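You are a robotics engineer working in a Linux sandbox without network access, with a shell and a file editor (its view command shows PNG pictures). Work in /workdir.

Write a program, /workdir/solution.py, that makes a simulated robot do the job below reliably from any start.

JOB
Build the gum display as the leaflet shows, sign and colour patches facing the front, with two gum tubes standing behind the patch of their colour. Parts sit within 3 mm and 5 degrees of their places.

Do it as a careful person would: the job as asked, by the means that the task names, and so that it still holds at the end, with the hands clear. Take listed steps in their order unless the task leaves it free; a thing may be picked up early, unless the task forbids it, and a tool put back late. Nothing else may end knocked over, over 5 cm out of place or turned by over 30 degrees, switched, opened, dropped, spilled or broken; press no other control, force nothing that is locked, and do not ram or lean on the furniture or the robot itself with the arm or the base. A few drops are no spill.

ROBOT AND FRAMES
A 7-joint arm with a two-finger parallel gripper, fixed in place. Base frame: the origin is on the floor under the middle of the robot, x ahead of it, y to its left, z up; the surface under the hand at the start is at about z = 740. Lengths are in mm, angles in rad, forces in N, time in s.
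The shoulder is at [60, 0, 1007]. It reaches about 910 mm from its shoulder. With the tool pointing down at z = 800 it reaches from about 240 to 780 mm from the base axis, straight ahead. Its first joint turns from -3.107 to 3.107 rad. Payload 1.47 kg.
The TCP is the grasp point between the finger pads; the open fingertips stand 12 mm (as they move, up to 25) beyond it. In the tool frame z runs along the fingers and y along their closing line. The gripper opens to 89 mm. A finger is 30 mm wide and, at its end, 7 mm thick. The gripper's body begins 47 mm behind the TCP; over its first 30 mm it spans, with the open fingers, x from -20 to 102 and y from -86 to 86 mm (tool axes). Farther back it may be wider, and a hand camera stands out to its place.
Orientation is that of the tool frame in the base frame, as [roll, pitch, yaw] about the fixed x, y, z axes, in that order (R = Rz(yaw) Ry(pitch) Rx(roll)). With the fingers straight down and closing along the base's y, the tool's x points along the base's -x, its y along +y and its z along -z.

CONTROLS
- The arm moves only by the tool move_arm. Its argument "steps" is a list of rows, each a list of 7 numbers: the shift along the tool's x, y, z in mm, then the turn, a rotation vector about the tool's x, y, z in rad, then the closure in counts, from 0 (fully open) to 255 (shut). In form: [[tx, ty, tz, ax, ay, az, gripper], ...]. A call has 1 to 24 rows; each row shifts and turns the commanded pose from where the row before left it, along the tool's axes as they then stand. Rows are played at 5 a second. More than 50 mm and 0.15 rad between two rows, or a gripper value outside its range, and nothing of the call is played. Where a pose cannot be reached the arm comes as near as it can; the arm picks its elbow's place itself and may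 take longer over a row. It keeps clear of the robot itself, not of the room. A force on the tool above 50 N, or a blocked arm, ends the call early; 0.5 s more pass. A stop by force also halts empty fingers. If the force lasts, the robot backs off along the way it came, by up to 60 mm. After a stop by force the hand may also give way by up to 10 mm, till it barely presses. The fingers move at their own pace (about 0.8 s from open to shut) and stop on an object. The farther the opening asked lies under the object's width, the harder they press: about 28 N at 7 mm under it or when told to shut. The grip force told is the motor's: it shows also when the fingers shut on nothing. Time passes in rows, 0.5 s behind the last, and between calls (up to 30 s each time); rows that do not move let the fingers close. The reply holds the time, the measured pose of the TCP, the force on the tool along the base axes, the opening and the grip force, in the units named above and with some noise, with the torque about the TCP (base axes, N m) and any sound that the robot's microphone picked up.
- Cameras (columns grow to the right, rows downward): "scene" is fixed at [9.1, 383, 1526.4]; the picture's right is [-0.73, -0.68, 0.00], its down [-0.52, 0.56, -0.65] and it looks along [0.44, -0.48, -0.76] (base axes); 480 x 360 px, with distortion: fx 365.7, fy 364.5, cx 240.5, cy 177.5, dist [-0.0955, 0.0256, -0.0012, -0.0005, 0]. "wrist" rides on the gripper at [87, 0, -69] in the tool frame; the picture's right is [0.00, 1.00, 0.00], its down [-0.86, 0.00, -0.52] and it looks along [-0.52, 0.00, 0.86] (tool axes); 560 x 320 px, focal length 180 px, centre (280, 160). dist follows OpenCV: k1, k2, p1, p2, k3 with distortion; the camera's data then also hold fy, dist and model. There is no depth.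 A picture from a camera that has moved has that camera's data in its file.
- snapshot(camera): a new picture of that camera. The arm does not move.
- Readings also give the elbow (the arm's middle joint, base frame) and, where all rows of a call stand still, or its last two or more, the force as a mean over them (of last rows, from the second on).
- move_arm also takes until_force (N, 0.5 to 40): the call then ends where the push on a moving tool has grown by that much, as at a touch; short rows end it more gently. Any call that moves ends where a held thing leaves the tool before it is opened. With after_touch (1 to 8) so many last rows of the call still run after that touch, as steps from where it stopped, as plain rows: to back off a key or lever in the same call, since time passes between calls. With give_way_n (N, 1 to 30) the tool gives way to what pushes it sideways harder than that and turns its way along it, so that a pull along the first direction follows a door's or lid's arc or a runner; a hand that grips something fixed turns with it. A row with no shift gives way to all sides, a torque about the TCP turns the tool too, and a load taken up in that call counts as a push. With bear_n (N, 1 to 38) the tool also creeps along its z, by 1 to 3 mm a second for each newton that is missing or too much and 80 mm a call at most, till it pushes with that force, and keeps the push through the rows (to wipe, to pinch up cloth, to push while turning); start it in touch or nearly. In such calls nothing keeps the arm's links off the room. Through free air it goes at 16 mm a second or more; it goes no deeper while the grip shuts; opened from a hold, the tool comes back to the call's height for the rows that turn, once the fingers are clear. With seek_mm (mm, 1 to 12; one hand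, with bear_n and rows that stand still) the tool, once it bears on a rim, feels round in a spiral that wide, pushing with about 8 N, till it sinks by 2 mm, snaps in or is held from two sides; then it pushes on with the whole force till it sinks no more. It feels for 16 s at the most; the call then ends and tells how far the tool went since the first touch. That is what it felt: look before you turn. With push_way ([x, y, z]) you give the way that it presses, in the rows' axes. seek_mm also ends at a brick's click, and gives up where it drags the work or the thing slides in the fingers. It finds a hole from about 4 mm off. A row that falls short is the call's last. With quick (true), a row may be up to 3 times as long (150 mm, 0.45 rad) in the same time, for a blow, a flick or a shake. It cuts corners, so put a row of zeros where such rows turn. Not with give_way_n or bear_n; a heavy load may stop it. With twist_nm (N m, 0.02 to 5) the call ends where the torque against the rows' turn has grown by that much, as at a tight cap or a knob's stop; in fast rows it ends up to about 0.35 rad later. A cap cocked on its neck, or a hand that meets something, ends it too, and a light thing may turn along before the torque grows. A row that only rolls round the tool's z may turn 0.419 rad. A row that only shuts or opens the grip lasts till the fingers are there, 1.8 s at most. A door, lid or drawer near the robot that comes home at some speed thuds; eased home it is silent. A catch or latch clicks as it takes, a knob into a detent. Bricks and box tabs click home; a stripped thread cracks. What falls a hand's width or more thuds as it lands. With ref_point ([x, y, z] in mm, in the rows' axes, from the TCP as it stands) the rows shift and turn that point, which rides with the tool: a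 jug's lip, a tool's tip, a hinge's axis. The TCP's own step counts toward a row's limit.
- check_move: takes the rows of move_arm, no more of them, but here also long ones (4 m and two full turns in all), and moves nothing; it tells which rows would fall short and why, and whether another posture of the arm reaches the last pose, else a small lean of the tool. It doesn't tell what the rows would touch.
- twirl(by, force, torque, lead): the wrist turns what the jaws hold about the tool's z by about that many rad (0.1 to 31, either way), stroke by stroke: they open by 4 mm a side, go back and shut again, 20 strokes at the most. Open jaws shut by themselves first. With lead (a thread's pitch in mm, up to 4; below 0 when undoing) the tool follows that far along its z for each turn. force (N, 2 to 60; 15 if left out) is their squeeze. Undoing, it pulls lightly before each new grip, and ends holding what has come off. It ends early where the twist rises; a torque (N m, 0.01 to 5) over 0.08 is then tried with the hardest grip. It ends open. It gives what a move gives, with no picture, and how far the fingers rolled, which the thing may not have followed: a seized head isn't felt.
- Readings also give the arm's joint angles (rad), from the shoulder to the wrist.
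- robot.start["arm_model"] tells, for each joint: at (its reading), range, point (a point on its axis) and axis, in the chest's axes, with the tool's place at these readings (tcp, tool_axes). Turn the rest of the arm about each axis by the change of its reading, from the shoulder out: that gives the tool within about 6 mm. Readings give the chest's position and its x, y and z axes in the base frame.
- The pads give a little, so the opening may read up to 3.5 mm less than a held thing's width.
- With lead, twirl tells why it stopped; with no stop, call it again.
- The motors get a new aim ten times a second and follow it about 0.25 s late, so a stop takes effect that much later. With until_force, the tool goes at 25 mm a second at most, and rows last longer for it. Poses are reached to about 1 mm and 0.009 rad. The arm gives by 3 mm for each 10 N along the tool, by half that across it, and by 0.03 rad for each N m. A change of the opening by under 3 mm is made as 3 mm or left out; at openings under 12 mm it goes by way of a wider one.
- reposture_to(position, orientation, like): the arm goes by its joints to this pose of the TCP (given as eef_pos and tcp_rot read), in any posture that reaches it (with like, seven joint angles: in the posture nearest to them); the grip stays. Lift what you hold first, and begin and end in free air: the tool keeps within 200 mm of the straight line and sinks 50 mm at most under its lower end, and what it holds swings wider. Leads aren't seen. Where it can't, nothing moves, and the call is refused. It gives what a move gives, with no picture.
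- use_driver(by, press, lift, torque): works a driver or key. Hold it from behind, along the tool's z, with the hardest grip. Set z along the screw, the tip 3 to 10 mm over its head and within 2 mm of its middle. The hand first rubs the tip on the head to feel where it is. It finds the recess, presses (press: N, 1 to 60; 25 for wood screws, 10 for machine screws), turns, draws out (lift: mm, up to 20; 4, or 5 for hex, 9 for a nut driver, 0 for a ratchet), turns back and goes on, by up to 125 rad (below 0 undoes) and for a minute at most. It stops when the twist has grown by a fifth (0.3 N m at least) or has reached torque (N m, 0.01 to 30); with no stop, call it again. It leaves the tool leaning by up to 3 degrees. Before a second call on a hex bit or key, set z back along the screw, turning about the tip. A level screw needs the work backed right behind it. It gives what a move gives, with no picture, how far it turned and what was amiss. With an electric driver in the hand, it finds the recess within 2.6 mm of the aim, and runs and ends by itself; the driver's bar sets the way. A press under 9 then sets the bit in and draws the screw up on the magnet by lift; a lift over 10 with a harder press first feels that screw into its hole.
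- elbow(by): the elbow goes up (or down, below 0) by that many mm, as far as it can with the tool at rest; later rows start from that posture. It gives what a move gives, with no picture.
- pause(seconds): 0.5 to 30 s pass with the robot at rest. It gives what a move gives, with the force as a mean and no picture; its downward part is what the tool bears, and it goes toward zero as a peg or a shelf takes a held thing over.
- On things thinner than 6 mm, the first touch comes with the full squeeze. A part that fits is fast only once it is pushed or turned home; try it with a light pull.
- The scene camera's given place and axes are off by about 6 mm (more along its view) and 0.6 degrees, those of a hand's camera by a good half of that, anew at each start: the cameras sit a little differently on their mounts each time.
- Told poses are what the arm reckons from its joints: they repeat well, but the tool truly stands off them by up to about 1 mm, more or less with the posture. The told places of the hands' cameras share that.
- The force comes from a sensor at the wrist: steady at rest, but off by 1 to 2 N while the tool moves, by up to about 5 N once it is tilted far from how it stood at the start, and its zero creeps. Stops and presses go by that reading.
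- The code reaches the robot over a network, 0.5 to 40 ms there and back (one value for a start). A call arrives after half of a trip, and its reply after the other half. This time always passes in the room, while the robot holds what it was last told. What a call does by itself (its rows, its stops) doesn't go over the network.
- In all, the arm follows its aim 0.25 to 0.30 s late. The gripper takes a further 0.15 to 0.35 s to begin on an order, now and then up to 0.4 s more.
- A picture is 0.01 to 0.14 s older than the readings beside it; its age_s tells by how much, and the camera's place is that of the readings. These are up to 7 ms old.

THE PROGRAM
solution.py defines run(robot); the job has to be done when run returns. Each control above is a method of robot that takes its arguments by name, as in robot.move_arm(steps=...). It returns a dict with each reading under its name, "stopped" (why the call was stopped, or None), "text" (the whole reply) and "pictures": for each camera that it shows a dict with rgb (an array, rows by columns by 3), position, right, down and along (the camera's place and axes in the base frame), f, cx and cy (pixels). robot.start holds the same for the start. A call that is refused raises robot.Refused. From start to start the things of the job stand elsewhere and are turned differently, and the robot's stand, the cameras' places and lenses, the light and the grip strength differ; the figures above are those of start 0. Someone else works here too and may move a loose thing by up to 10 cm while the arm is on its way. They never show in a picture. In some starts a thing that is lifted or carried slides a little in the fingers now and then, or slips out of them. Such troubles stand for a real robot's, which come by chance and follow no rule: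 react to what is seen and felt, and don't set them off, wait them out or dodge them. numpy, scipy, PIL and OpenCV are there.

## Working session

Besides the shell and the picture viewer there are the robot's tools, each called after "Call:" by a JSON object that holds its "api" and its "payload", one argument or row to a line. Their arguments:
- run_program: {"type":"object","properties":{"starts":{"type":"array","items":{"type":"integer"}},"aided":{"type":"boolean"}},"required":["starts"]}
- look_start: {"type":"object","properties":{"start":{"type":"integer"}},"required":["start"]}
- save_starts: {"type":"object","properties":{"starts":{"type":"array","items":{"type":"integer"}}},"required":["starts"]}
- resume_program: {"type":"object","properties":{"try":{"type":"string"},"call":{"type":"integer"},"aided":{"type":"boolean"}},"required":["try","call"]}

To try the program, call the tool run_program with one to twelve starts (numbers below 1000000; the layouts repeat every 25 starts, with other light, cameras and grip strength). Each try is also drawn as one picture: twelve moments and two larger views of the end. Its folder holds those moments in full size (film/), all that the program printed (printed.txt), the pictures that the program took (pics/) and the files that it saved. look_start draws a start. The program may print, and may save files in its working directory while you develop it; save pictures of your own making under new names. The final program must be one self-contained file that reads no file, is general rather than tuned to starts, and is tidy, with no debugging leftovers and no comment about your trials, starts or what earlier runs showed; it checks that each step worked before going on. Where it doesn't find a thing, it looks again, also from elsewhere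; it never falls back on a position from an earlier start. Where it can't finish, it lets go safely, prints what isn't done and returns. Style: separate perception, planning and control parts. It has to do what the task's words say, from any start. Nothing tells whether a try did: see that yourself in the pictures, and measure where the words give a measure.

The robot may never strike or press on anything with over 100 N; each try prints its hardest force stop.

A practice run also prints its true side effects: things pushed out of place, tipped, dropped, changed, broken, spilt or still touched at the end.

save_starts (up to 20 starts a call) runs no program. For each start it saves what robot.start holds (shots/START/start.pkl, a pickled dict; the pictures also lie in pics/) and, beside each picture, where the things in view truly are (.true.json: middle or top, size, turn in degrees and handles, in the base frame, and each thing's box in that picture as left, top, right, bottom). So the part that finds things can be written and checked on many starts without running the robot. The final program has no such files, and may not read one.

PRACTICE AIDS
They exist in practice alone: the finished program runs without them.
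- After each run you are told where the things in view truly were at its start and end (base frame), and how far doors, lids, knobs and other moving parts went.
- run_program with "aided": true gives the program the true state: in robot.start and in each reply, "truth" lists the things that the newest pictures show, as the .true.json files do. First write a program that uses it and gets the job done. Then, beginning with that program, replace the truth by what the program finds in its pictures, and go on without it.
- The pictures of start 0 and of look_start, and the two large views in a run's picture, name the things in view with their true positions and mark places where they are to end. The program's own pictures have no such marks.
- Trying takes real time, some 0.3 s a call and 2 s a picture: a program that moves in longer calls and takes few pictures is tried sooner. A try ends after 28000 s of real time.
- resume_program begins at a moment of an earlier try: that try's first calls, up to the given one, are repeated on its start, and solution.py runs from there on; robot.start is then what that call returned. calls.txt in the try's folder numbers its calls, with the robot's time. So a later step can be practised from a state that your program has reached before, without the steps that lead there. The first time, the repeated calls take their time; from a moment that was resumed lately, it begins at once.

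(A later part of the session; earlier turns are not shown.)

```bash
cd /workdir && ls && wc -l src/* && cat build.sh && cat src/a_model.py
```

```text
ab.py
ba1.py
ba2.py
ba3.py
ba4.py
build.sh
devfit.py
devlib.py
dv.py
exp1.py
exp2.py
exp3.py
full.py
head_dev.py
kv.py
montage.py
pairs.py
pics
rs.py
runs
shots
solution.py
src
start0
sub.py
t_a.py
t_base.py
t_bias.py
t_c.py
t_d.py
t_e.py
t_f.py
t_fa.py
t_held.py
t_p.py
t_plan.py
t_s.py
t_s2.py
t_sl.py
t_sl2.py
t_sl3.py
t_sl4.py
t_survey.py
t_v.py
tmp
  436 src/a_model.py
  281 src/b_edges.py
  290 src/c_find.py
  305 src/d_plan.py
  145 src/e_arm.py
  503 src/f_job.py
   36 src/z_dev.py
 1996 total
#!/bin/bash
# dev build: full.py (with notes) -> solution.py ; "./build.sh final" strips the notes
cd /workdir; cat src/[a-f]_*.py > tmp/body.py
if [ "$1" = final ]; then grep -v '#DEV' tmp/body.py > solution.py; else cat tmp/body.py src/z_dev.py > full.py; cp full.py solution.py; fi
"""Builds the gum display of the leaflet and stocks it with gum tubes.

The file has five parts: geometry and the shapes of the kit, perception, planning, control,
and the job itself. Lengths are in mm, angles in rad; a pose is a 4 x 4 matrix.
"""
from dataclasses import dataclass, replace
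from functools import cached_property, lru_cache
from itertools import product

import cv2
import numpy as np
from scipy.ndimage import gaussian_filter, gaussian_filter1d, map_coordinates
from scipy.optimize import least_squares, linear_sum_assignment
from scipy.spatial import ConvexHull, cKDTree
from scipy.spatial.transform import Rotation

cv2.setNumThreads(1)


class Trouble(Exception):
    """The job cannot go on."""


class Setback(Trouble):
    """A step did not work out, but can be begun again."""


class Dropped(Setback):
    """The fingers have lost what they held."""


# ======================================================================================
# Geometry
# ======================================================================================

X, Y, Z = np.eye(3)


def turn(vector):
    return Rotation.from_rotvec(np.asarray(vector, float)).as_matrix()


def pose(position=(0, 0, 0), rotation=None):
    matrix = np.eye(4)
    matrix[:3, 3] = position
    if rotation is not None:
        matrix[:3, :3] = rotation
    return matrix


def upright(position, yaw):
    return pose(position, turn(Z * yaw))


def inverse(frame):
    return pose(-frame[:3, :3].T @ frame[:3, 3], frame[:3, :3].T)


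def carry(frame, points):
    return np.asarray(points, float) @ frame[:3, :3].T + frame[:3, 3]


def shifted(frame, shift):
    return pose(frame[:3, 3] + shift, frame[:3, :3])


def nudged(frame, twist):
    """The frame after a shift and a turn along its own axes."""
    return frame @ pose(twist[:3], turn(twist[3:]))


def offset(frame, other):
    """The twist that takes frame to other, along the axes of frame."""
    step = inverse(frame) @ other
    return np.r_[step[:3, 3], Rotation.from_matrix(step[:3, :3]).as_rotvec()]


def heading(frame):
    return np.arctan2(frame[1, 0], frame[0, 0])


def wrapped(angle):
    return (angle + np.pi) % (2 * np.pi) - np.pi


def unit(vectors):
    return vectors / np.maximum(np.linalg.norm(vectors, axis=-1, keepdims=True), 1e-9)


def circle(radius, count, centre=(0, 0)):
    angles = 2 * np.pi * np.arange(count) / count
    return np.c_[np.cos(angles), np.sin(angles)] * radius + centre


def rectangle(x0, x1, y0, y1):
    return np.array([(x0, y0), (x1, y0), (x1, y1), (x0, y1)], float)


def extruded(outline, axis, level):
    """A flat outline as points in space, at the given level along the axis."""
    return np.insert(np.asarray(outline, float), axis, level, axis=1)


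def prism(outline, axis, low, high):
    return np.vstack([extruded(outline, axis, low), extruded(outline, axis, high)])


class Solid:
    """A convex body, held as its corners and its bounding planes."""

    def __init__(self, corners):
        self.corners = np.asarray(corners, float)
        planes = np.unique(np.round(ConvexHull(self.corners).equations, 5), axis=0)
        self.normals, self.levels = planes[:, :3], -planes[:, 3]

    def distance(self, points):
        """A lower bound of each point's distance from the solid; negative inside it."""
        return (points @ self.normals.T - self.levels).max(axis=1)

    def span(self, points, direction):
        """How far along the direction the line through each point enters and leaves the solid."""
        rate = self.normals @ direction
        rate = np.where(np.abs(rate) < 1e-6, 1e-6, rate)
        crossing = (self.levels - points @ self.normals.T) / rate
        return crossing[:, rate < 0].max(axis=1), crossing[:, rate > 0].min(axis=1)

    def blocks(self, eye, points, grow):
        """Which sight lines from the eye to the points cross the solid, grown by a margin."""
        gap = self.levels + grow - self.normals @ eye
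        rate = (points - eye) @ self.normals.T
        crossing = gap / np.where(np.abs(rate) < 1e-9, 1e-9, rate)
        enter = np.where(rate < 0, crossing, 0).max(axis=1)
        leave = np.where(rate >= 0, crossing, 1).min(axis=1)
        return np.maximum(enter, 0) < np.minimum(leave, 1)


class Shape:
    """A rigid thing: convex solids that fill it, and the edges that a camera may see."""

    SPACING = 1.25

    def __init__(self, colour=None, period=2 * np.pi):
        self.colour = colour
        self.period = period  # the turn about z after which its outline is the same; 0 if round
        self.solids = []
        self.edges = []

    def add_edge(self, start, end, face, other_face, kind="sharp"):
        """kind: 'sharp' has corners at its ends, 'arc' has none, 'round' shows only in profile."""
        self.edges.append((start, end, face, other_face, kind))

    def add_prism_edges(self, outline, axis, low, high, curved=False):
        """The edges of an anticlockwise outline that is drawn out along an axis."""
        along = np.eye(3)[axis]
        sides = np.roll(outline, -1, axis=0) - outline
        normals = extruded(unit(np.c_[sides[:, 1], -sides[:, 0]]), axis, 0)
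        lower, upper = extruded(outline, axis, low), extruded(outline, axis, high)
        for i, normal in enumerate(normals):
            j = (i + 1) % len(outline)
            blunt = normal @ normals[j] > 0.35 and max(abs(normal[2]), abs(normals[j][2])) > 0.9
            self.add_edge(lower[i], lower[j], -along, normal, "arc" if curved else "sharp")
            self.add_edge(upper[i], upper[j], along, normal, "arc" if curved else "sharp")
            self.add_edge(lower[j], upper[j], normal, normals[j], "round" if curved or blunt else "sharp")

    def add_opening(self, outline, height, curved=False):
        """The rim of a hole in a top face."""
        rim = extruded(outline, 2, height)
        for start, end in zip(rim, np.roll(rim, -1, axis=0)):
            self.add_edge(start, end, Z, Z, "arc" if curved else "sharp")

    @cached_property
    def hull(self):
        return Solid(np.vstack([solid.corners for solid in self.solids]))

    @cached_property
    def bounds(self):
        return self.hull.corners.min(axis=0), self.hull.corners.max(axis=0)

    @property
    def middle(self):
        return np.mean(self.bounds, axis=0)

    @property
    def size(self):
        return self.bounds[1] - self.bounds[0]

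    def turned(self, vector):
        """The pose that turns the shape about its middle."""
        return pose(self.middle, turn(vector)) @ pose(-self.middle)

    @cached_property
    def box(self):
        low, high = self.bounds
        return Solid(prism(rectangle(low[0], high[0], low[1], high[1]), 2, low[2], high[2]))

    @cached_property
    def samples(self):
        """Points along all edges, as a table of arrays."""
        rows = []
        for number, (start, end, face, other_face, kind) in enumerate(self.edges):
            length = np.linalg.norm(end - start)
            count = int(length / 2 / self.SPACING)
            if kind == "arc":
                number = -1 - round(start[2])
            for rank in range(-count, count + 1):
                along = rank * self.SPACING
                rows.append(((start + end) / 2 + along * (end - start) / length,
                             (end - start) / length, face, other_face, number, rank,
                             99.0 if kind == "arc" else length / 2 - abs(along), kind == "round"))
        names = "point tangent face other_face edge rank margin round".split()
        return {name: np.array(column) for name, column in zip(names, zip(*rows))}

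    @cached_property
    def crown(self):
        """Points round the top faces, the angles of their normals, and a point on top, mid-way."""
        table = self.samples
        faces = np.stack([table["face"], table["other_face"]])
        rows = np.flatnonzero((faces[..., 2].max(axis=0) > 0.9) & (np.abs(table["tangent"][:, 2]) < 0.4))
        rows = rows[table["point"][rows, 2] > self.top(table["point"][rows]) - 1]
        rows = rows[np.linspace(0, len(rows) - 1, min(len(rows), 80)).astype(int)]
        normals = np.arctan2(table["tangent"][rows, 0], -table["tangent"][rows, 1])
        spot = np.array([[4.5, 0, 0]] if self.bounds[1][0] > 5 else [[0, 9, 0]], float)
        return table["point"][rows], normals, spot[0] + Z * self.top(spot)

    def top(self, points):
        """The height of the hull's top over each of the points."""
        up = self.hull.normals[:, 2] > 0.5
        normals, levels = self.hull.normals[up], self.hull.levels[up]
        return ((levels - points[:, :2] @ normals[:, :2].T) / normals[:, 2]).min(axis=1)

    @cached_property
    def skin(self):
        """Points on the edges and across the faces of the solids, for clearance tests."""
        clouds = []
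        for solid in self.solids:
            pairs = np.array(np.triu_indices(len(solid.corners), 1)).T
            for start, end in solid.corners[pairs]:
                clouds.append(np.linspace(start, end, int(np.linalg.norm(end - start) / 3) + 2))
        cloud = np.vstack(clouds)
        depth = np.min([solid.distance(cloud) for solid in self.solids], axis=0)
        cloud = cloud[depth > -0.5]
        return cloud[np.unique(np.round(cloud / 2.5), axis=0, return_index=True)[1]]


@dataclass(eq=False)
class Body:
    """A shape at a pose. The lowest `sunk` mm of it are hidden in a rack."""
    name: str
    shape: Shape
    pose: np.ndarray
    sunk: float = -1.0

    @property
    def position(self):
        return self.pose[:3, 3]

    @property
    def kind(self):
        return self.name.split()[-1]

    @property
    def centre(self):
        return carry(self.pose, self.shape.middle)

    @property
    def corners(self):
        return carry(self.pose, self.shape.hull.corners)

    @property
    def stands(self):
        return self.pose[2, 2] > 0.97

    def at(self, new_pose):
        return replace(self, pose=new_pose)


# ======================================================================================
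# The kit, as the leaflet shows it
#
# The display's frame lies on top of the base, midway between its two slots: x points to
# the back, y to the left, z up. A part's frame lies in the middle of its underside and is
# parallel to the display's frame once the part is in place.
# ======================================================================================

THICKNESS = 5.0
NOTCH = 5.6
CHAMFER = 1.5
BASE_HEIGHT = 22.0
BASE_FRONT, BASE_BACK, BASE_HALF_WIDTH = -72.0, 93.0, 113.7
SLOT_Y, SLOT_DEPTH = 95.0, 14.0
WALL_PITCH, LANE_PITCH = 48.0, 47.5
STEP_HEIGHT, DIVIDER_LEVEL = 28.0, 30.0
POST_X, POST_Y, POST_HEIGHT, SOCKET_DEPTH, FORK_DEPTH = 76.0, 75.0, 135.0, 14.0, 30.0
TUBE_RADIUS, TUBE_HEIGHT = 17.5, 76.0
RACK_DEPTH = 12.0
LANES = LANE_PITCH * np.array([1.5, 0.5, -0.5, -1.5])
PATCH_HEIGHT = 23.0
FLAVOURS = ("teal", "orange", "purple", "white")


def notched_line(half_length, first, last, notches, width):
    """The upper or lower border of a plate; notches are pairs of place and inner level."""
    def level(place):
        return np.interp(place, (-half_length, half_length), (first, last))

    line = [(-half_length, first)]
    for place, inner in notches:
        left, right = place - width / 2, place + width / 2
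        bevel = CHAMFER * np.sign(inner - level(place))
        line += [(left - CHAMFER, level(left - CHAMFER)), (left, level(left) + bevel), (left, inner),
                 (right, inner), (right, level(right) + bevel), (right + CHAMFER, level(right + CHAMFER))]
    return np.array(line + [(half_length, last)], float)


def plate(colour, axis, length, heights, above=(), below=(), thickness=THICKNESS, notch=NOTCH):
    """An upright plate whose faces look along the axis, with notches from above and below."""
    top = notched_line(length / 2, *heights, above, notch)
    bottom = notched_line(length / 2, 0, 0, below, notch)
    shape = Shape(colour, np.pi if heights[0] == heights[1] else 2 * np.pi)
    shape.add_prism_edges(np.vstack([bottom, top[::-1]]), axis, -thickness / 2, thickness / 2)
    cuts = np.unique(np.r_[top[:, 0], bottom[:, 0]])
    for left, right in zip(cuts, cuts[1:]):
        strip = [(place, np.interp(place + inward, *line.T)) for line in (top, bottom)
                 for place, inward in ((left, 1e-4), (right, -1e-4))]
        shape.solids.append(Solid(prism(strip, axis, -thickness / 2, thickness / 2)))
    return shape


def wall(height):
    return plate("yellow", 0, 216, (height, height),
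                 above=[(lane * LANE_PITCH, (height + 30) / 2) for lane in (-1, 0, 1)],
                 below=[(side * SLOT_Y, height / 2) for side in (-1, 1)])


def base_plate():
    shape = Shape("white")
    outline = rectangle(BASE_FRONT, BASE_BACK, -BASE_HALF_WIDTH, BASE_HALF_WIDTH)
    shape.solids.append(Solid(prism(outline, 2, -BASE_HEIGHT, 0)))
    shape.add_opening(outline, 0)
    for side in (-1, 1):
        slot, socket = side * SLOT_Y, side * POST_Y
        shape.add_opening(rectangle(-62.3, 62.3, slot - NOTCH / 2, slot + NOTCH / 2), 0)
        shape.add_opening(rectangle(POST_X - 6.3, POST_X + 6.3, socket - 8.3, socket + 8.3), 0)
    return shape


def step_block():
    shape = Shape("black", np.pi)
    outline = rectangle(-19, 19, -88, 88)
    shape.solids.append(Solid(prism(outline, 2, 0, STEP_HEIGHT)))
    shape.add_prism_edges(outline, 2, 0, STEP_HEIGHT)
    for side in (-1, 1):
        shape.add_opening(circle(4.3, 12, (0, side * LANE_PITCH)), STEP_HEIGHT, curved=True)
    return shape


def gum_tube(colour):
    shape = Shape(colour, 0)
    shape.solids.append(Solid(prism(circle(TUBE_RADIUS - 0.2, 12), 2, 0, TUBE_HEIGHT)))
    shape.add_prism_edges(circle(TUBE_RADIUS, 40), 2, 0, TUBE_HEIGHT, curved=True)
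    return shape


BASE = base_plate()
SHAPES = {
    "side panel": plate("red", 1, 124, (60, 98), above=[(-WALL_PITCH, 35), (0, 44), (WALL_PITCH, 49)]),
    "step block": step_block(),
    "tall wall": wall(74),
    "medium wall": wall(64),
    "low wall": wall(46),
    "lane divider": plate("blue", 1, 120, (24, 48), below=[(-WALL_PITCH, 8), (0, 17), (WALL_PITCH, 22)]),
    "sign post": plate("red", 1, 12, (POST_HEIGHT, POST_HEIGHT), above=[(0, POST_HEIGHT - FORK_DEPTH)],
                       thickness=16, notch=3.6),
    "header sign": plate("white", 0, 210, (72, 72), thickness=3),
    **{f"{colour} gum tube": gum_tube(colour) for colour in FLAVOURS},
}


def footing(name):
    """How high a waiting part stands over the mat, and how much of it its rack hides."""
    if name.endswith(("tube", "block")):
        return 0.0, 1.0
    return 4.0, 18.0 if name == "sign post" else RACK_DEPTH + 1


def rack_under(part):
    """The piece of rack round the foot of a waiting part."""
    (left, near, _), (right, far, _) = part.shape.bounds
    shape = Shape()
    shape.solids.append(Solid(prism(rectangle(left - 17, right + 17, near - 17, far + 17), 2, -4, RACK_DEPTH)))
    return Body("rack", shape, part.pose)


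# ======================================================================================
# The hand, in the tool's frame
# ======================================================================================

FULL_OPENING = 88.8
LINK = 55.0


def link_angle(opening):
    return np.arcsin((opening / 2 - 8.95) / LINK)


def fingertip(opening):
    """How far the fingertips stand beyond the TCP: they swing on parallel links."""
    return LINK * np.cos(link_angle(opening)) - 30.0


@lru_cache(maxsize=None)
def hand_shape(opening):
    shape = Shape()
    tip, inner, swing = fingertip(opening), opening / 2, link_angle(opening)
    pivot = np.array([35.0, -91.0])
    joint = pivot + LINK * np.array([np.sin(swing), np.cos(swing)])
    elbow = pivot + 49.8 * np.array([np.sin(swing + 0.383), np.cos(swing + 0.383)])
    pieces = [(rectangle(inner, inner + 7, tip - 8, tip), 15),
              (rectangle(inner, inner + 11.5, tip - 40, tip - 8), 16),
              ([(inner, tip - 40), (inner + 19, tip - 40), (inner + 33, tip - 56),
                (inner + 33, tip - 68), (inner, tip - 68)], 17),
              ([(inner, tip - 68), (inner + 22, tip - 68), (30, -76), (10, -76)], 18),
              (np.vstack([circle(7.5, 6, corner) for corner in (pivot, elbow, joint)]), 8)]
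    for outline, half_width in pieces:
        for side in (-1, 1):
            shape.solids.append(Solid(prism(np.array(outline) * (side, 1), 0, -half_width, half_width)))
    housing = np.vstack([extruded(rectangle(-26, 26, -51, 51), 2, -66), extruded(circle(44, 8), 2, -150)])
    wrist = prism(circle(48, 8), 2, -260, -150)
    electronics = prism(rectangle(-58, -30, -19, 19), 2, -130, -77)
    camera = prism([(30, -130), (110, -90), (103, -60), (75, -66), (30, -110)], 1, -20, 20)
    shape.solids += [Solid(corners) for corners in (housing, wrist, electronics, camera)]
    return shape


def hand(tool, opening):
    return Body("hand", hand_shape(int(round(opening))), tool)
```

```bash
cd /workdir && cat src/b_edges.py
```

```text
# ======================================================================================
# Perception: pictures, and fitting known shapes to their edges
# ======================================================================================

HUES = {  # middle and half width of the hue in degrees, least saturation
    "red": (2, 17, 0.42), "orange": (38, 17, 0.62), "yellow": (48, 15, 0.5),
    "teal": (162, 30, 0.35), "blue": (221, 24, 0.3), "purple": (298, 28, 0.3),
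}


def ramp(value, zero, one):
    return np.clip((value - zero) / (one - zero), 0, 1)


def likeness(rgb, colour, grey):
    """How much each pixel looks like the colour, from 0 to 1; grey is the mat's colour."""
    balanced = np.float32(rgb * (grey.mean() / grey))
    hue, saturation, value = cv2.split(cv2.cvtColor(balanced, cv2.COLOR_RGB2HSV))
    if colour in HUES:
        middle, width, least = HUES[colour]
        apart = np.abs((hue - middle + 180) % 360 - 180)
        return ramp(apart, width, 0.6 * width) * ramp(saturation, 0.65 * least, least)
    brightness = np.log(np.maximum(value, 1) / grey.mean())
    if colour == "black":
        return ramp(brightness, -0.2, -1.0) * ramp(saturation, 0.6, 0.4)
    return ramp(brightness, -0.2, 0.35) * ramp(saturation, 0.35, 0.22)


def pixels(image, places):
    """The image's values at places between its pixels."""
    places = np.float32(places)
    grid = places.reshape(len(places), -1, 2)
    values = cv2.remap(image, grid[..., 0], grid[..., 1], cv2.INTER_LINEAR, borderMode=cv2.BORDER_REPLICATE)
    return values.reshape(places.shape[:-1] + image.shape[2:])


def told_place(picture):
    axes = np.array([picture["right"], picture["down"], picture["along"]], float).T
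    return pose(picture["position"], Rotation.from_matrix(axes).as_matrix())


class View:
    """A picture with its camera's pose (x right, y down, z along) and the hand that shows in it."""

    LIP = 44  # rows of the hand camera's picture that its housing may cover

    def __init__(self, picture, place, hand_body=None, grey=None):
        self.rgb = np.float32(picture["rgb"])
        self.focal = np.array([picture["f"], picture.get("fy", picture["f"])])
        self.centre = np.array([picture["cx"], picture["cy"]]) - 0.5
        self.lens = picture.get("dist")
        self.place = place
        self.hand = hand_body
        self.grey = np.median(self.rgb.reshape(-1, 3), axis=0) if grey is None else grey
        self.maps = {}

    @property
    def eye(self):
        return self.place[:3, 3]

    @cached_property
    def tones(self):
        """The picture on a scale on which dark and bright edges have a like contrast."""
        return 16 * np.sqrt(self.rgb + 8)

    def likeness(self, colour):
        if colour not in self.maps:
            self.maps[colour] = likeness(cv2.GaussianBlur(self.rgb, (0, 0), 0.6), colour, self.grey)
        return self.maps[colour]

    def project(self, points):
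        """The pixels of points, and whether they lie in the picture."""
        local = carry(inverse(self.place), points)
        flat = local[..., :2] / np.maximum(local[..., 2:], 1.0)
        spread = (flat ** 2).sum(axis=-1, keepdims=True)
        inside = local[..., 2] > 10
        if self.lens is not None:
            k1, k2, p1, p2, k3 = self.lens
            inside &= spread[..., 0] < 1.2 * ((self.centre / self.focal) ** 2).sum() + 0.2
            flat = (flat * (1 + spread * (k1 + spread * (k2 + spread * k3)) + 2 * flat @ [[p2], [p1]])
                    + spread * [p2, p1])
        places = flat * self.focal + self.centre
        size = np.array(self.rgb.shape[1::-1]) - (0, self.LIP if self.hand else 0)
        return places, inside & ((places > 2) & (places < size - 3)).all(axis=-1)

    def pull(self, points, normals):
        """How many pixels each point moves along its normal for a mm along x, y and z."""
        local = carry(inverse(self.place), points)
        flat = normals * self.focal / local[:, 2:]
        return np.c_[flat, -(flat * local[:, :2]).sum(axis=1) / local[:, 2]] @ self.place[:3, :3].T

    def hides(self, body, points, grow):
        """Which of the points the body covers."""
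        back = inverse(body.pose)
        eye, local = carry(back, self.eye), carry(back, points)
        near = np.flatnonzero(body.shape.box.blocks(eye, local, grow))
        hidden = np.zeros(len(points), bool)
        for solid in body.shape.solids:
            if len(near) and solid.distance(eye[None])[0] > 3 + grow or grow < 0:
                hidden[near] |= solid.blocks(eye, local[near], grow)
        return hidden

    def covered(self, bodies, margin):
        """1 where the picture shows one of the bodies or lies within that many pixels of one."""
        mask = np.zeros(self.rgb.shape[:2], np.float32)
        for body in bodies:
            for solid in body.shape.solids:
                corners = carry(body.pose, solid.corners)
                if ((corners - self.eye) @ self.place[:3, 2]).min() > 10:
                    outline = np.int32(np.clip(self.project(corners)[0], -3000, 3000))
                    cv2.fillConvexPoly(mask, cv2.convexHull(outline), 1)
        return cv2.dilate(mask, np.ones((2 * margin + 1,) * 2, np.uint8))

    @cached_property
    def open_pixels(self):
        """1 where the picture shows something else than the hand."""
        return 1 - self.covered([self.hand] * bool(self.hand), 6)


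class Traces:
    """Points on the edges of a body that a view should show, with the picture across each."""

    STEP = 0.25

    def __init__(self, view, body, scenery, reach, spacing=3.5):
        self.view = view
        table = body.shape.samples
        sight = carry(inverse(body.pose), view.eye) - table["point"]
        shown = [(table[face] * sight).sum(axis=1) > 0 for face in ("face", "other_face")]
        profile = shown[0] != shown[1]
        rows = np.flatnonzero((profile | shown[0] & ~table["round"]) & (table["point"][:, 2] > body.sunk))
        points = carry(body.pose, table["point"][rows])
        places, inside = view.project(points)
        inside[inside] = ~view.hides(body, points[inside], -0.05)
        for other in scenery + [view.hand] * bool(view.hand):
            inside[inside] = ~view.hides(other, points[inside], 1.2)
        rows, points, places = rows[inside], points[inside], places[inside]

        axes = body.pose[:3, :3]
        run = (view.project(points + 0.1 * table["tangent"][rows] @ axes.T)[0] - places) * 10
        scale = np.linalg.norm(run, axis=1)
        normals = unit(np.c_[-run[:, 1], run[:, 0]])
        outward = (table["face"][rows] + table["other_face"][rows]) @ axes.T
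        normals[(view.pull(points, normals) * outward).sum(axis=1) < 0] *= -1
        stride = np.maximum(np.round(spacing / (Shape.SPACING * scale + 1e-3)), 1)
        keep = (table["rank"][rows] % stride == 0) & (table["margin"][rows] * scale > 1.6)
        self.crowded = self._crowded(places, normals, table["edge"][rows])[keep]
        self.points, self.places, self.normals = points[keep], places[keep], normals[keep]
        self.profile = profile[rows][keep]
        self.trust = self._trust(self.normals, table["edge"][rows][keep])
        self.steps = np.arange(-reach - 2, reach + 2.01, self.STEP)
        self.strength = self._strength(body.shape.colour) if len(self) else np.zeros((0, len(self.steps)))

    def __len__(self):
        return len(self.points)

    @staticmethod
    def _crowded(places, normals, edges):
        """Points with another edge so close beside them that the two blur into one."""
        crowded = np.zeros(len(places), bool)
        first, second = cKDTree(places).query_pairs(3.5, output_type="ndarray").T
        apart = np.abs(((places[first] - places[second]) * normals[first]).sum(axis=1))
        parallel = np.abs((normals[first] * normals[second]).sum(axis=1)) > 0.9
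        close = (edges[first] != edges[second]) & parallel & (apart > 0.45) & (apart < 2.2)
        crowded[first[close]] = crowded[second[close]] = True
        return crowded

    @staticmethod
    def _trust(normals, edges):
        """A weight for each point: the points of one straight stretch share their errors."""
        stretch = 16 * edges + np.rint(np.arctan2(normals[:, 1], normals[:, 0]) * 4 / np.pi) % 8
        _, member, size = np.unique(stretch, return_inverse=True, return_counts=True)
        return 1 / (1 + size[member] / 6)

    def _strength(self, colour):
        """The contrast at each step along the normals, where the body's colour lies inside."""
        line = self.places[:, None] + self.steps[:, None] * self.normals[:, None]
        beside = np.c_[-self.normals[:, 1], self.normals[:, 0]][:, None]
        tones = np.mean([pixels(self.view.tones, line + k * beside) for k in (-1, 0, 1)], axis=0)
        slope = gaussian_filter1d(tones, 0.6 / self.STEP, axis=1, order=1) / self.STEP
        strength = np.linalg.norm(slope, axis=2)
        if colour in HUES:
            inner = pixels(self.view.likeness(colour), line - 1.5 * self.normals[:, None])
            strength *= gaussian_filter1d(ramp(inner, 0.0, 0.3), 1.5 / self.STEP, axis=1) > 0.25
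        return strength

    def peaks(self, reach, about=0.0):
        """For each point the step to the best edge within reach of about, and whether there is one."""
        middle = self.strength[:, 1:-1]
        summit = (middle >= self.strength[:, :-2]) & (middle > self.strength[:, 2:]) & (middle > 4.5)
        summit &= (self.strength[:, :-2] > 0) & (self.strength[:, 2:] > 0)
        steps = self.steps[1:-1] - np.reshape(about, (-1, 1))
        merit = np.where(summit & (np.abs(steps) <= reach), middle * np.exp(-(steps / reach) ** 2), 0)
        best, row = merit.argmax(axis=1) + 1, np.arange(len(self))
        left, top, right = (self.strength[row, best + k] for k in (-1, 0, 1))
        fine = (left - right) / (2 * np.minimum(left - 2 * top + right, -1e-6))
        return self.steps[best] + self.STEP * np.clip(fine, -1, 1), merit.max(axis=1, initial=0) > 0

    def slopes(self, frame):
        """How far each point moves across its edge for a twist of the frame that carries it."""
        pull = self.view.pull(self.points, self.normals)
        return np.c_[pull @ frame[:3, :3], np.cross(self.points - frame[:3, 3], pull) @ frame[:3, :3]]


def robust_step(slopes, misses, trust, drift, spread, scale):
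    """The least-squares step for edge misses with outliers, and for a prior on each unknown."""
    step = np.zeros(len(spread))
    for width in scale * np.array([4, 2, 1.5, 1, 1, 1]):
        weights = trust / (1 + ((misses - slopes @ step) / width) ** 2) ** 2 / 0.35 ** 2
        normal = slopes.T @ (slopes * weights[:, None]) + np.diag(1 / spread ** 2)
        step = np.linalg.solve(normal, slopes.T @ (weights * misses) - drift / spread ** 2)
    return step, np.linalg.inv(normal)


@dataclass
class Fit:
    pose: np.ndarray
    support: float      # the share of edge points found, with weight on those that run crosswise
    count: int          # how many edge points were found
    expected: int       # how many should have shown
    doubt: np.ndarray   # the covariance of the pose, as a twist along its own axes


def moved(bodies, frame, new_frame):
    change = new_frame @ inverse(frame)
    return [body.at(change @ body.pose) for body in bodies]


def trace_all(views, bodies, scenery, reach, spacing=3.5):
    traces = [Traces(view, body, [other for other in bodies if other is not body] + scenery, reach, spacing)
              for view in views for body in bodies]
    return [trace for trace in traces if len(trace)]


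def search(views, bodies, scenery, frame, ranges, reach):
    """The frame at which the bodies' edges gather most contrast, out of a grid of twists.

    ranges maps an axis of the twist to the values to try on it."""
    traces = trace_all(views, bodies, scenery, reach, spacing=6)
    if not traces:
        return frame
    grid = np.stack(np.meshgrid(*ranges.values(), indexing="ij"), axis=-1).reshape(-1, len(ranges))
    score = np.zeros(len(grid))
    for trace in traces:
        strength = gaussian_filter1d(trace.strength / (trace.strength + 10), 0.6 / Traces.STEP, axis=1)
        strength[:, [0, -1]] = np.median(strength)
        places = (trace.slopes(frame)[:, list(ranges)] @ grid.T - trace.steps[0]) / Traces.STEP
        columns = np.clip(np.rint(places).astype(int), 0, len(trace.steps) - 1)
        score += np.take_along_axis(strength, columns, axis=1).sum(axis=0)
    twist = np.zeros(6)
    twist[list(ranges)] = grid[score.argmax()]
    return nudged(frame, twist)


def fit(views, bodies, scenery, frame, spread, start=None, reaches=(2.5, 1.5, 1.2)):
    """Moves bodies that are fixed to a frame till their edges lie on those in the views.

    spread tells how far the frame is expected to lie from where it is given. Blur makes
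    outlines look a little wider or narrower than they are; that swell is a seventh unknown."""
    spread, current = np.asarray(spread, float), frame if start is None else start
    for reach in reaches:
        traces = trace_all(views, moved(bodies, frame, current), scenery, reach)
        if not traces:
            return Fit(current, 0.0, 0, 0, np.diag(spread ** 2))
        misses, found = (np.concatenate(column) for column in zip(*(t.peaks(reach) for t in traces)))
        slopes = np.vstack([np.c_[trace.slopes(current), trace.profile] for trace in traces])
        trust = np.concatenate([trace.trust for trace in traces])
        clear = ~np.concatenate([trace.crowded for trace in traces])
        use = found & clear
        step, doubt = robust_step(slopes[use], misses[use], trust[use], np.r_[offset(frame, current), 0],
                                  np.r_[spread, 0.4], reach / 2.5)
        current = nudged(current, step[:6])
        good = use & (np.abs(misses - slopes @ step) < 0.85)
        says = (unit(slopes[:, :3]) ** 2)[:, :2]
        says = np.c_[says > 2 * says[:, ::-1], np.ones(len(says))]
        shares = (good @ says + 1) / (clear @ says + 2)
        count, expected, support = int(good.sum()), int(clear.sum()), float(shares[2] + shares.min()) / 2
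        SHARES[:] = shares  #DEV
    return Fit(current, support, count, expected, doubt[:6, :6])
```

```bash
cd /workdir && cat src/c_find.py
```

```text
# ======================================================================================
# Perception: finding things
# ======================================================================================

class Chart:
    """Views laid flat onto level slices of a square region, to spot the tops of upright things."""

    def __init__(self, views, centre, radius, cell=2.0):
        self.views, self.cell, self.ballots = views, cell, {}
        ticks = np.arange(-radius, radius + cell, cell)
        self.ground = np.stack(np.meshgrid(ticks, ticks, indexing="ij"), axis=-1) + centre[:2]

    def slice(self, colour, height):
        """Per cell: the likeness to the colour, and the direction of edges beside that colour.

        The direction is a complex number with twice the angle of the edge's normal."""
        points = np.dstack([self.ground, np.full(self.ground.shape[:2], height)])
        seen, like, edges = 0, 0, 0
        for view in self.views:
            places, inside = view.project(points)
            steepness = unit(view.eye - points)[..., 2]
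            weight = inside * pixels(view.open_pixels, places) * ramp(steepness, 0.4, 0.7)
            tones = pixels(view.tones, places)
            slope = cv2.Sobel(tones, -1, 0, 1, scale=1 / 8) + 1j * cv2.Sobel(tones, -1, 1, 0, scale=1 / 8)
            near = pixels(view.likeness(colour), places)
            edge = (slope ** 2).sum(axis=2) / ((np.abs(slope) ** 2).sum(axis=2) + 7 ** 2)
            seen, like = seen + weight, like + weight * near
            edges = edges + weight * edge * cv2.dilate(near, np.ones((5, 5), np.uint8))
        seen = np.maximum(seen, min(1.5, 0.7 * len(self.views)))
        return like / seen, np.complex64(gaussian_filter(edges / seen, 0.6))

    def votes(self, shape, floor):
        """The places of the shape's top, its yaws, and how well each pair fits the edges."""
        points, normals, probe = shape.crown
        levels, layer = np.unique(np.round((points[:, 2] - probe[2]) / 6) * 6 + probe[2], return_inverse=True)
        likes, edges = zip(*(self.slice(shape.colour, floor + level) for level in levels))
        cells = np.argwhere(likes[np.abs(levels - probe[2]).argmin()] > 0.25)
        border = int(np.linalg.norm(points - probe, axis=1).max() / self.cell) + 2
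        edges = np.pad(np.array(edges), ((0, 0), (border, border), (border, border)))
        yaws = np.arange(0, shape.period, min(2 / border, 0.1)) if shape.period else np.zeros(1)
        origins = np.ravel_multi_index((0, *(cells + border).T), edges.shape)[:, None]
        scores = []
        for yaw in yaws:
            steps = np.rint((points - probe) @ turn(Z * yaw).T / self.cell).astype(int)
            strides = (layer * edges.shape[1] + steps[:, 0]) * edges.shape[2] + steps[:, 1]
            directions = np.complex64(np.exp(-2j * (normals + yaw)) / len(points))
            scores.append((edges.ravel()[origins + strides] @ directions).real)
        return extruded(self.ground[tuple(cells.T)], 2, floor + probe[2]), yaws, np.array(scores)

    def candidates(self, shape, floor, count, taken=()):
        """The likeliest poses of a shape that stands at the floor's height, away from known bodies."""
        if (shape, floor) not in self.ballots:
            self.ballots[shape, floor] = self.votes(shape, floor)
        places, yaws, scores = self.ballots[shape, floor]
        scores, poses = scores.copy(), []
        for body in taken:
            scores[:, body.shape.box.distance(carry(inverse(body.pose), places)) < 8] = 0
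        while len(poses) < count and scores.max(initial=0) > 0.06:
            row, column = np.unravel_index(scores.argmax(), scores.shape)
            poses.append(upright(places[column], yaws[row]) @ pose(-shape.crown[2]))
            alike = np.abs(wrapped(yaws - yaws[row])) < 1.6
            scores[np.ix_(alike, np.linalg.norm(places - places[column], axis=1) < 14)] = 0
        return poses

    def find(self, name, mat, known):
        """The best fit of an upright part of that name that isn't known yet, or None."""
        shape, (lift, sunk) = SHAPES[name], footing(name)
        best, body = 0.42, None
        for guess in self.candidates(shape, mat + lift, 3, known):
            views = sorted(self.views, key=lambda view: np.linalg.norm(view.eye - guess[:3, 3]))[:6]
            trial = Body(name, shape, guess, sunk)
            result = locate(views, trial, known, 4)
            note("   ", name, result.pose[:3, 3], np.degrees(heading(result.pose)), result.support, result.count)  #DEV
            trial = trial.at(result.pose)
            if result.support > best and result.count > 25 and not any(overlap(trial, other) for other in known):
                best, body = result.support, trial
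        return body


def overlap(body, other):
    """Whether two bodies claim the same room."""
    inner = carry(body.pose, 0.2 * body.shape.middle + 0.8 * body.shape.skin[::5])
    return (other.shape.hull.distance(carry(inverse(other.pose), inner)) < 3).mean() > 0.1


def locate(views, body, scenery, slack, rise=0.2):
    """Fits an upright body whose place is known to within the slack, and its height to within the rise."""
    span = np.abs(body.shape.bounds[1][:2]).max()
    steps = np.linspace(-slack, slack, 2 * int(slack / 1.2) + 1)
    ranges = {0: steps, 1: steps}
    if body.shape.period:
        ranges[5] = np.linspace(-1, 1, 11) * min(slack / span, 0.15)
    scale = max(view.focal[0] / np.linalg.norm(view.eye - body.position) for view in views)
    start = search(views, [body], scenery, body.pose, ranges, np.ceil(2 * slack * scale) + 2)
    spread = (slack, slack, rise, 0.002, 0.002, slack / span if body.shape.period else 1e-4)
    return fit(views, [body], scenery, body.pose, spread, start)


class Haze:
    """The room round a point, with how well the views agree on colours that no known thing explains."""

    CELL, RADIUS, HEIGHT = 3.0, 210.0, 230.0

    def __init__(self, views, colours, known, floor_point):
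        self.corner = floor_point - (self.RADIUS, self.RADIUS, 3 * self.CELL)
        counts = np.int32(np.array([2 * self.RADIUS, 2 * self.RADIUS, self.HEIGHT]) / self.CELL)
        points = np.moveaxis(np.indices(counts), 0, -1) * self.CELL + self.corner
        sums = 0
        for view in views:
            like = np.max([view.likeness(colour) for colour in colours], axis=0)
            alike = view.covered([body for body in known if body.shape.colour in colours], 2)
            cover = view.covered([body for body in known if body.shape is not BASE], 1)
            say = view.open_pixels * (1 - alike) * np.maximum(1 - cover, like)
            places, inside = view.project(points)
            sums = sums + inside[..., None] * pixels(np.dstack([say * like, say]), places)
        self.density = np.pad(((sums[..., 0] / np.maximum(sums[..., 1], 2)) ** 3)[1:-1, 1:-1, 3:-1],
                              ((1, 1), (1, 1), (3, 1)))

    def scores(self, probes, places, rotations):
        """For each pose, how much denser the haze is at the probes' first half than at their second."""
        cells = (probes @ rotations.as_matrix().transpose(0, 2, 1) + places[:, None] - self.corner) / self.CELL
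        values = map_coordinates(self.density, np.moveaxis(cells, -1, 0), order=1)
        return values @ np.repeat([2, -2], len(probes) // 2) / len(probes)

    def candidates(self, shape, count, chains=300):
        """The likeliest poses of the shape, by many random climbs from where the haze is dense."""
        random, cells = np.random.default_rng(0), np.argwhere(self.density > 0.5)
        if not len(cells):
            return []
        table = shape.samples
        rows = random.choice(len(table["point"]), 90)
        points, outward = table["point"][rows] - shape.middle, unit(table["face"] + table["other_face"])[rows]
        probes = np.vstack([points - 3 * outward, points + 8 * outward])
        flips = Rotation.from_rotvec(np.pi * np.vstack([np.zeros((12, 3)), np.eye(3), np.eye(3)[shape.size.argmax()] / 2]))
        places = random.choice(cells, 40 * chains) * self.CELL + self.corner
        rotations = Rotation.from_quat(random.normal(size=(len(places), 4)))
        scores = self.scores(probes, places, rotations)
        best = np.argsort(-scores)[:chains]
        places, rotations, scores = places[best], rotations[best], scores[best]
        for stride in np.geomspace(9, 0.7, 260):
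            steps = random.normal(0, stride, (chains, 6)) * (random.random((chains, 6)) < 0.5)
            moves = places + rotations.apply(steps[:, :3])
            turns = rotations * flips[random.integers(len(flips), size=chains)] * Rotation.from_rotvec(steps[:, 3:] / 30)
            trials = self.scores(probes, moves, turns)
            better = trials > scores
            places[better], scores[better] = moves[better], trials[better]
            rotations = Rotation.from_quat(np.where(better[:, None], turns.as_quat(), rotations.as_quat()))
        poses = []
        for index in np.argsort(-scores):
            guess = pose(places[index], rotations[index].as_matrix()) @ pose(-shape.middle)
            if len(poses) < count and scores[index] > 0.1 and not any(same_pose(shape, guess, other) for other in poses):
                poses.append(guess)
                note("    guess", places[index], guess[:3, 2], scores[index])  #DEV
        return poses


def same_pose(shape, frame, other):
    """Whether the shape looks much the same at both poses."""
    alike = np.diag(frame[:3, :3].T @ other[:3, :3])
    near = np.linalg.norm(carry(frame, shape.middle) - carry(other, shape.middle)) < 12
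    return near and alike[2] > 0.95 and (not shape.period or (abs(alike[0]) if shape.period < 4 else alike[0]) > 0.95)


def settle(views, body, known):
    """The fit of a body that may lie in any way near its given pose."""
    spread = (5, 5, 5, 0.12, 0.12, 0.12 if body.shape.period else 1e-4)
    return fit(views, [body], known, body.pose @ pose(body.shape.middle), spread, reaches=(5, 3, 2, 1.5, 1.2))


def find_fallen(views, former, known, floor_point):
    """The part in whatever pose it has come to rest, or None; in doubt, the pose most like its former one."""
    shape, best, part = former.shape, 0.0, None
    colours = [shape.colour] + ["teal"] * (former.kind == "sign")
    for guess in Haze(views, colours, known, floor_point).candidates(shape, 8):
        result = settle(views, Body(former.name, shape, guess), known)
        trial = Body(former.name, shape, result.pose @ pose(-shape.middle))
        merit = result.support * result.count * (1 + 0.04 * trial.pose[:3, 2] @ former.pose[:3, 2])
        note("    fallen", trial.centre, trial.pose[:3, 2], result.support, result.count, result.expected)  #DEV
        if result.support > 0.45 and result.count > 40 and merit > best:
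            best, part = merit, trial
    if part and not shape.period and abs(part.pose[2, 2]) < 0.8:
        part.pose = lying_tube(views, part, known)
    return part


def lying_tube(views, tube, known):
    """The tube's pose with its y axis level, and its foot at the end that is printed dark."""
    axis = tube.pose[:3, 2]
    level = unit(np.cross(Z, axis))
    frame = pose(tube.position, np.c_[np.cross(level, axis), level, axis])
    arc = TUBE_RADIUS * np.array([(-np.cos(angle), np.sin(angle)) for angle in np.linspace(-0.9, 0.9, 13)])
    foot, cap = (carry(frame, prism(arc, 2, low, low + 3)) for low in (3, TUBE_HEIGHT - 6))
    contrast = 0.0
    for view in views:
        ends = [pixels(view.tones, view.project(end)[0]).mean(axis=1) for end in (foot, cap)]
        hidden = np.any([view.hides(body, end, 1.0) for body in known + [view.hand] for end in (foot, cap)], axis=0)
        contrast += (ends[1] - ends[0]) @ ~hidden
    note("    tube ends", contrast)  #DEV
    return frame if contrast > 0 else frame @ tube.shape.turned(np.pi * X)


def calibrate(sightings, mount, display):
    """The hand camera's pose on the tool and the display's pose that best explain the sightings.

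    A sighting is a pose of the tool with the fit of the base in a picture taken from there."""
    arm_doubt = np.diag(np.repeat([0.3, 0.001], 3) ** 2)
    whiteners = [np.linalg.inv(np.linalg.cholesky(2 * seen.doubt + arm_doubt)) for _, seen in sightings]

    def misses(unknowns):
        new_mount, new_display = nudged(mount, unknowns[:6]), nudged(display, unknowns[6:])
        rows = [unknowns[:6] / np.repeat([3.5, 0.007], 3), new_display[2, :2] / 0.001]
        for (tool, seen), whitener in zip(sightings, whiteners):
            rows.append(whitener @ offset(seen.pose, tool @ mount @ inverse(tool @ new_mount) @ new_display))
        return np.concatenate(rows)

    best = least_squares(misses, np.zeros(12), loss="soft_l1", f_scale=2, x_scale=np.tile(np.repeat([1, 0.005], 3), 2))
    note("calibration", best.x[:6] * [1, 1, 1, 1e3, 1e3, 1e3], "rms", np.sqrt(np.mean(misses(best.x) ** 2)))  #DEV
    return nudged(mount, best.x[:6]), nudged(display, best.x[6:])


def mat_colour(views, display):
    """The colour of the mat round the base, by which the other colours are judged."""
    ring = carry(display, [(x, y, -BASE_HEIGHT) for x in (BASE_FRONT - 20, BASE_BACK + 20) for y in range(-100, 101, 5)])
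    return np.median(np.vstack([pixels(view.rgb, places)[inside]
                                for view in views for places, inside in [view.project(ring)]]), axis=0)


def face_colours(view, body, scenery, points, colours):
    """How much the given points of a body look like each of the colours, or None if they don't show."""
    points = carry(body.pose, points)
    places, shown = view.project(points)
    for other in scenery + [body, view.hand]:
        shown &= ~view.hides(other, points, -0.2 if other is body else 1.0)
    if shown.mean() < 0.3:
        return None
    return np.array([pixels(view.likeness(colour), places[shown]).mean() for colour in colours])


def read_patches(view, wall, scenery):
    """The colours of the low wall's patches from left to right, if its front shows them all."""
    scores = []
    for lane in LANES:
        patch = [(-THICKNESS / 2, lane + y, PATCH_HEIGHT + z) for y in np.linspace(-13, 13, 9) for z in (-5, -2, 2, 5)]
        scores.append(face_colours(view, wall, scenery, patch, FLAVOURS))
    if any(score is None for score in scores):
        return None
    note("patches", np.array(scores))  #DEV
    rows, columns = linear_sum_assignment(np.array(scores), maximize=True)
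    if np.sort(np.array(scores)[rows, columns])[1] < 0.15:
        return None
    return [FLAVOURS[column] for column in columns]


def read_print(view, sign, scenery):
    """Whether the sign's print is "upright" or "inverted" by where its zigzag border is; None on its back."""
    middle, top = (face_colours(view, sign, scenery, [(-1.5, y, z) for y in range(-95, 96, 3) for z in band], ["teal"])
                   for band in ((22, 30, 42, 50), (62, 64, 66)))
    note("sign green", middle, top)  #DEV
    if middle is None or top is None or middle[0] < 0.2:
        return None
    return "upright" if top[0] > 0.6 * middle[0] else "inverted"


def slide_between(before, after, held):
    """How far a held body has slid down in the fingers from one view to the other, by the look of its top."""
    shape, axes = held.shape, np.eye(3)[:2]
    along, across = axes[np.argsort(np.abs(axes @ held.pose[1, :3]))]
    ticks = np.arange(-1, 1, 0.005) * (shape.size @ along / 2 + 6)
    sides = np.linspace(-1, 1, 11) * min(shape.size @ across / 2 + 1.5, 6)
    grid = ticks[:, None, None] * along + sides[:, None] * across
    grid[..., 2] = shape.top(grid.reshape(-1, 3)).reshape(grid.shape[:2])
    slides = np.arange(0, 30, 0.25)
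    places, shown = before.project(carry(before.hand.pose @ held.pose, grid) - slides[:, None, None, None] * Z)
    shown = (shown & shown[0]).all(axis=2)

    def features(view, spots):
        tones = pixels(view.tones, spots)[..., 3:8, :].mean(axis=-2)
        step = ticks[1] - ticks[0]
        slope = np.linalg.norm(gaussian_filter1d(tones, 0.6 / step, axis=1, order=1), axis=-1) / step
        slope = slope / (slope + 8)
        return shown * (slope - gaussian_filter1d(slope, 4 / step, axis=1)), pixels(view.likeness(shape.colour), spots)

    (old, old_colour), (new, new_colour) = features(before, places[:1]), features(after, places)
    match = (old * new).sum(axis=1) / np.sqrt((old ** 2).sum(axis=1) * (new ** 2).sum(axis=1) + 1e-6)
    change = (shown * ((new_colour - old_colour) ** 2).mean(axis=2)).sum(axis=1) / (shown.sum(axis=1) + 1)
    merit = match - 5 * change * (shape.colour in HUES) - 0.003 * slides
    note("   slide", slides[merit.argmax()], match[merit.argmax()], merit.max() - merit[0])  #DEV
    return slides[merit.argmax()]
```

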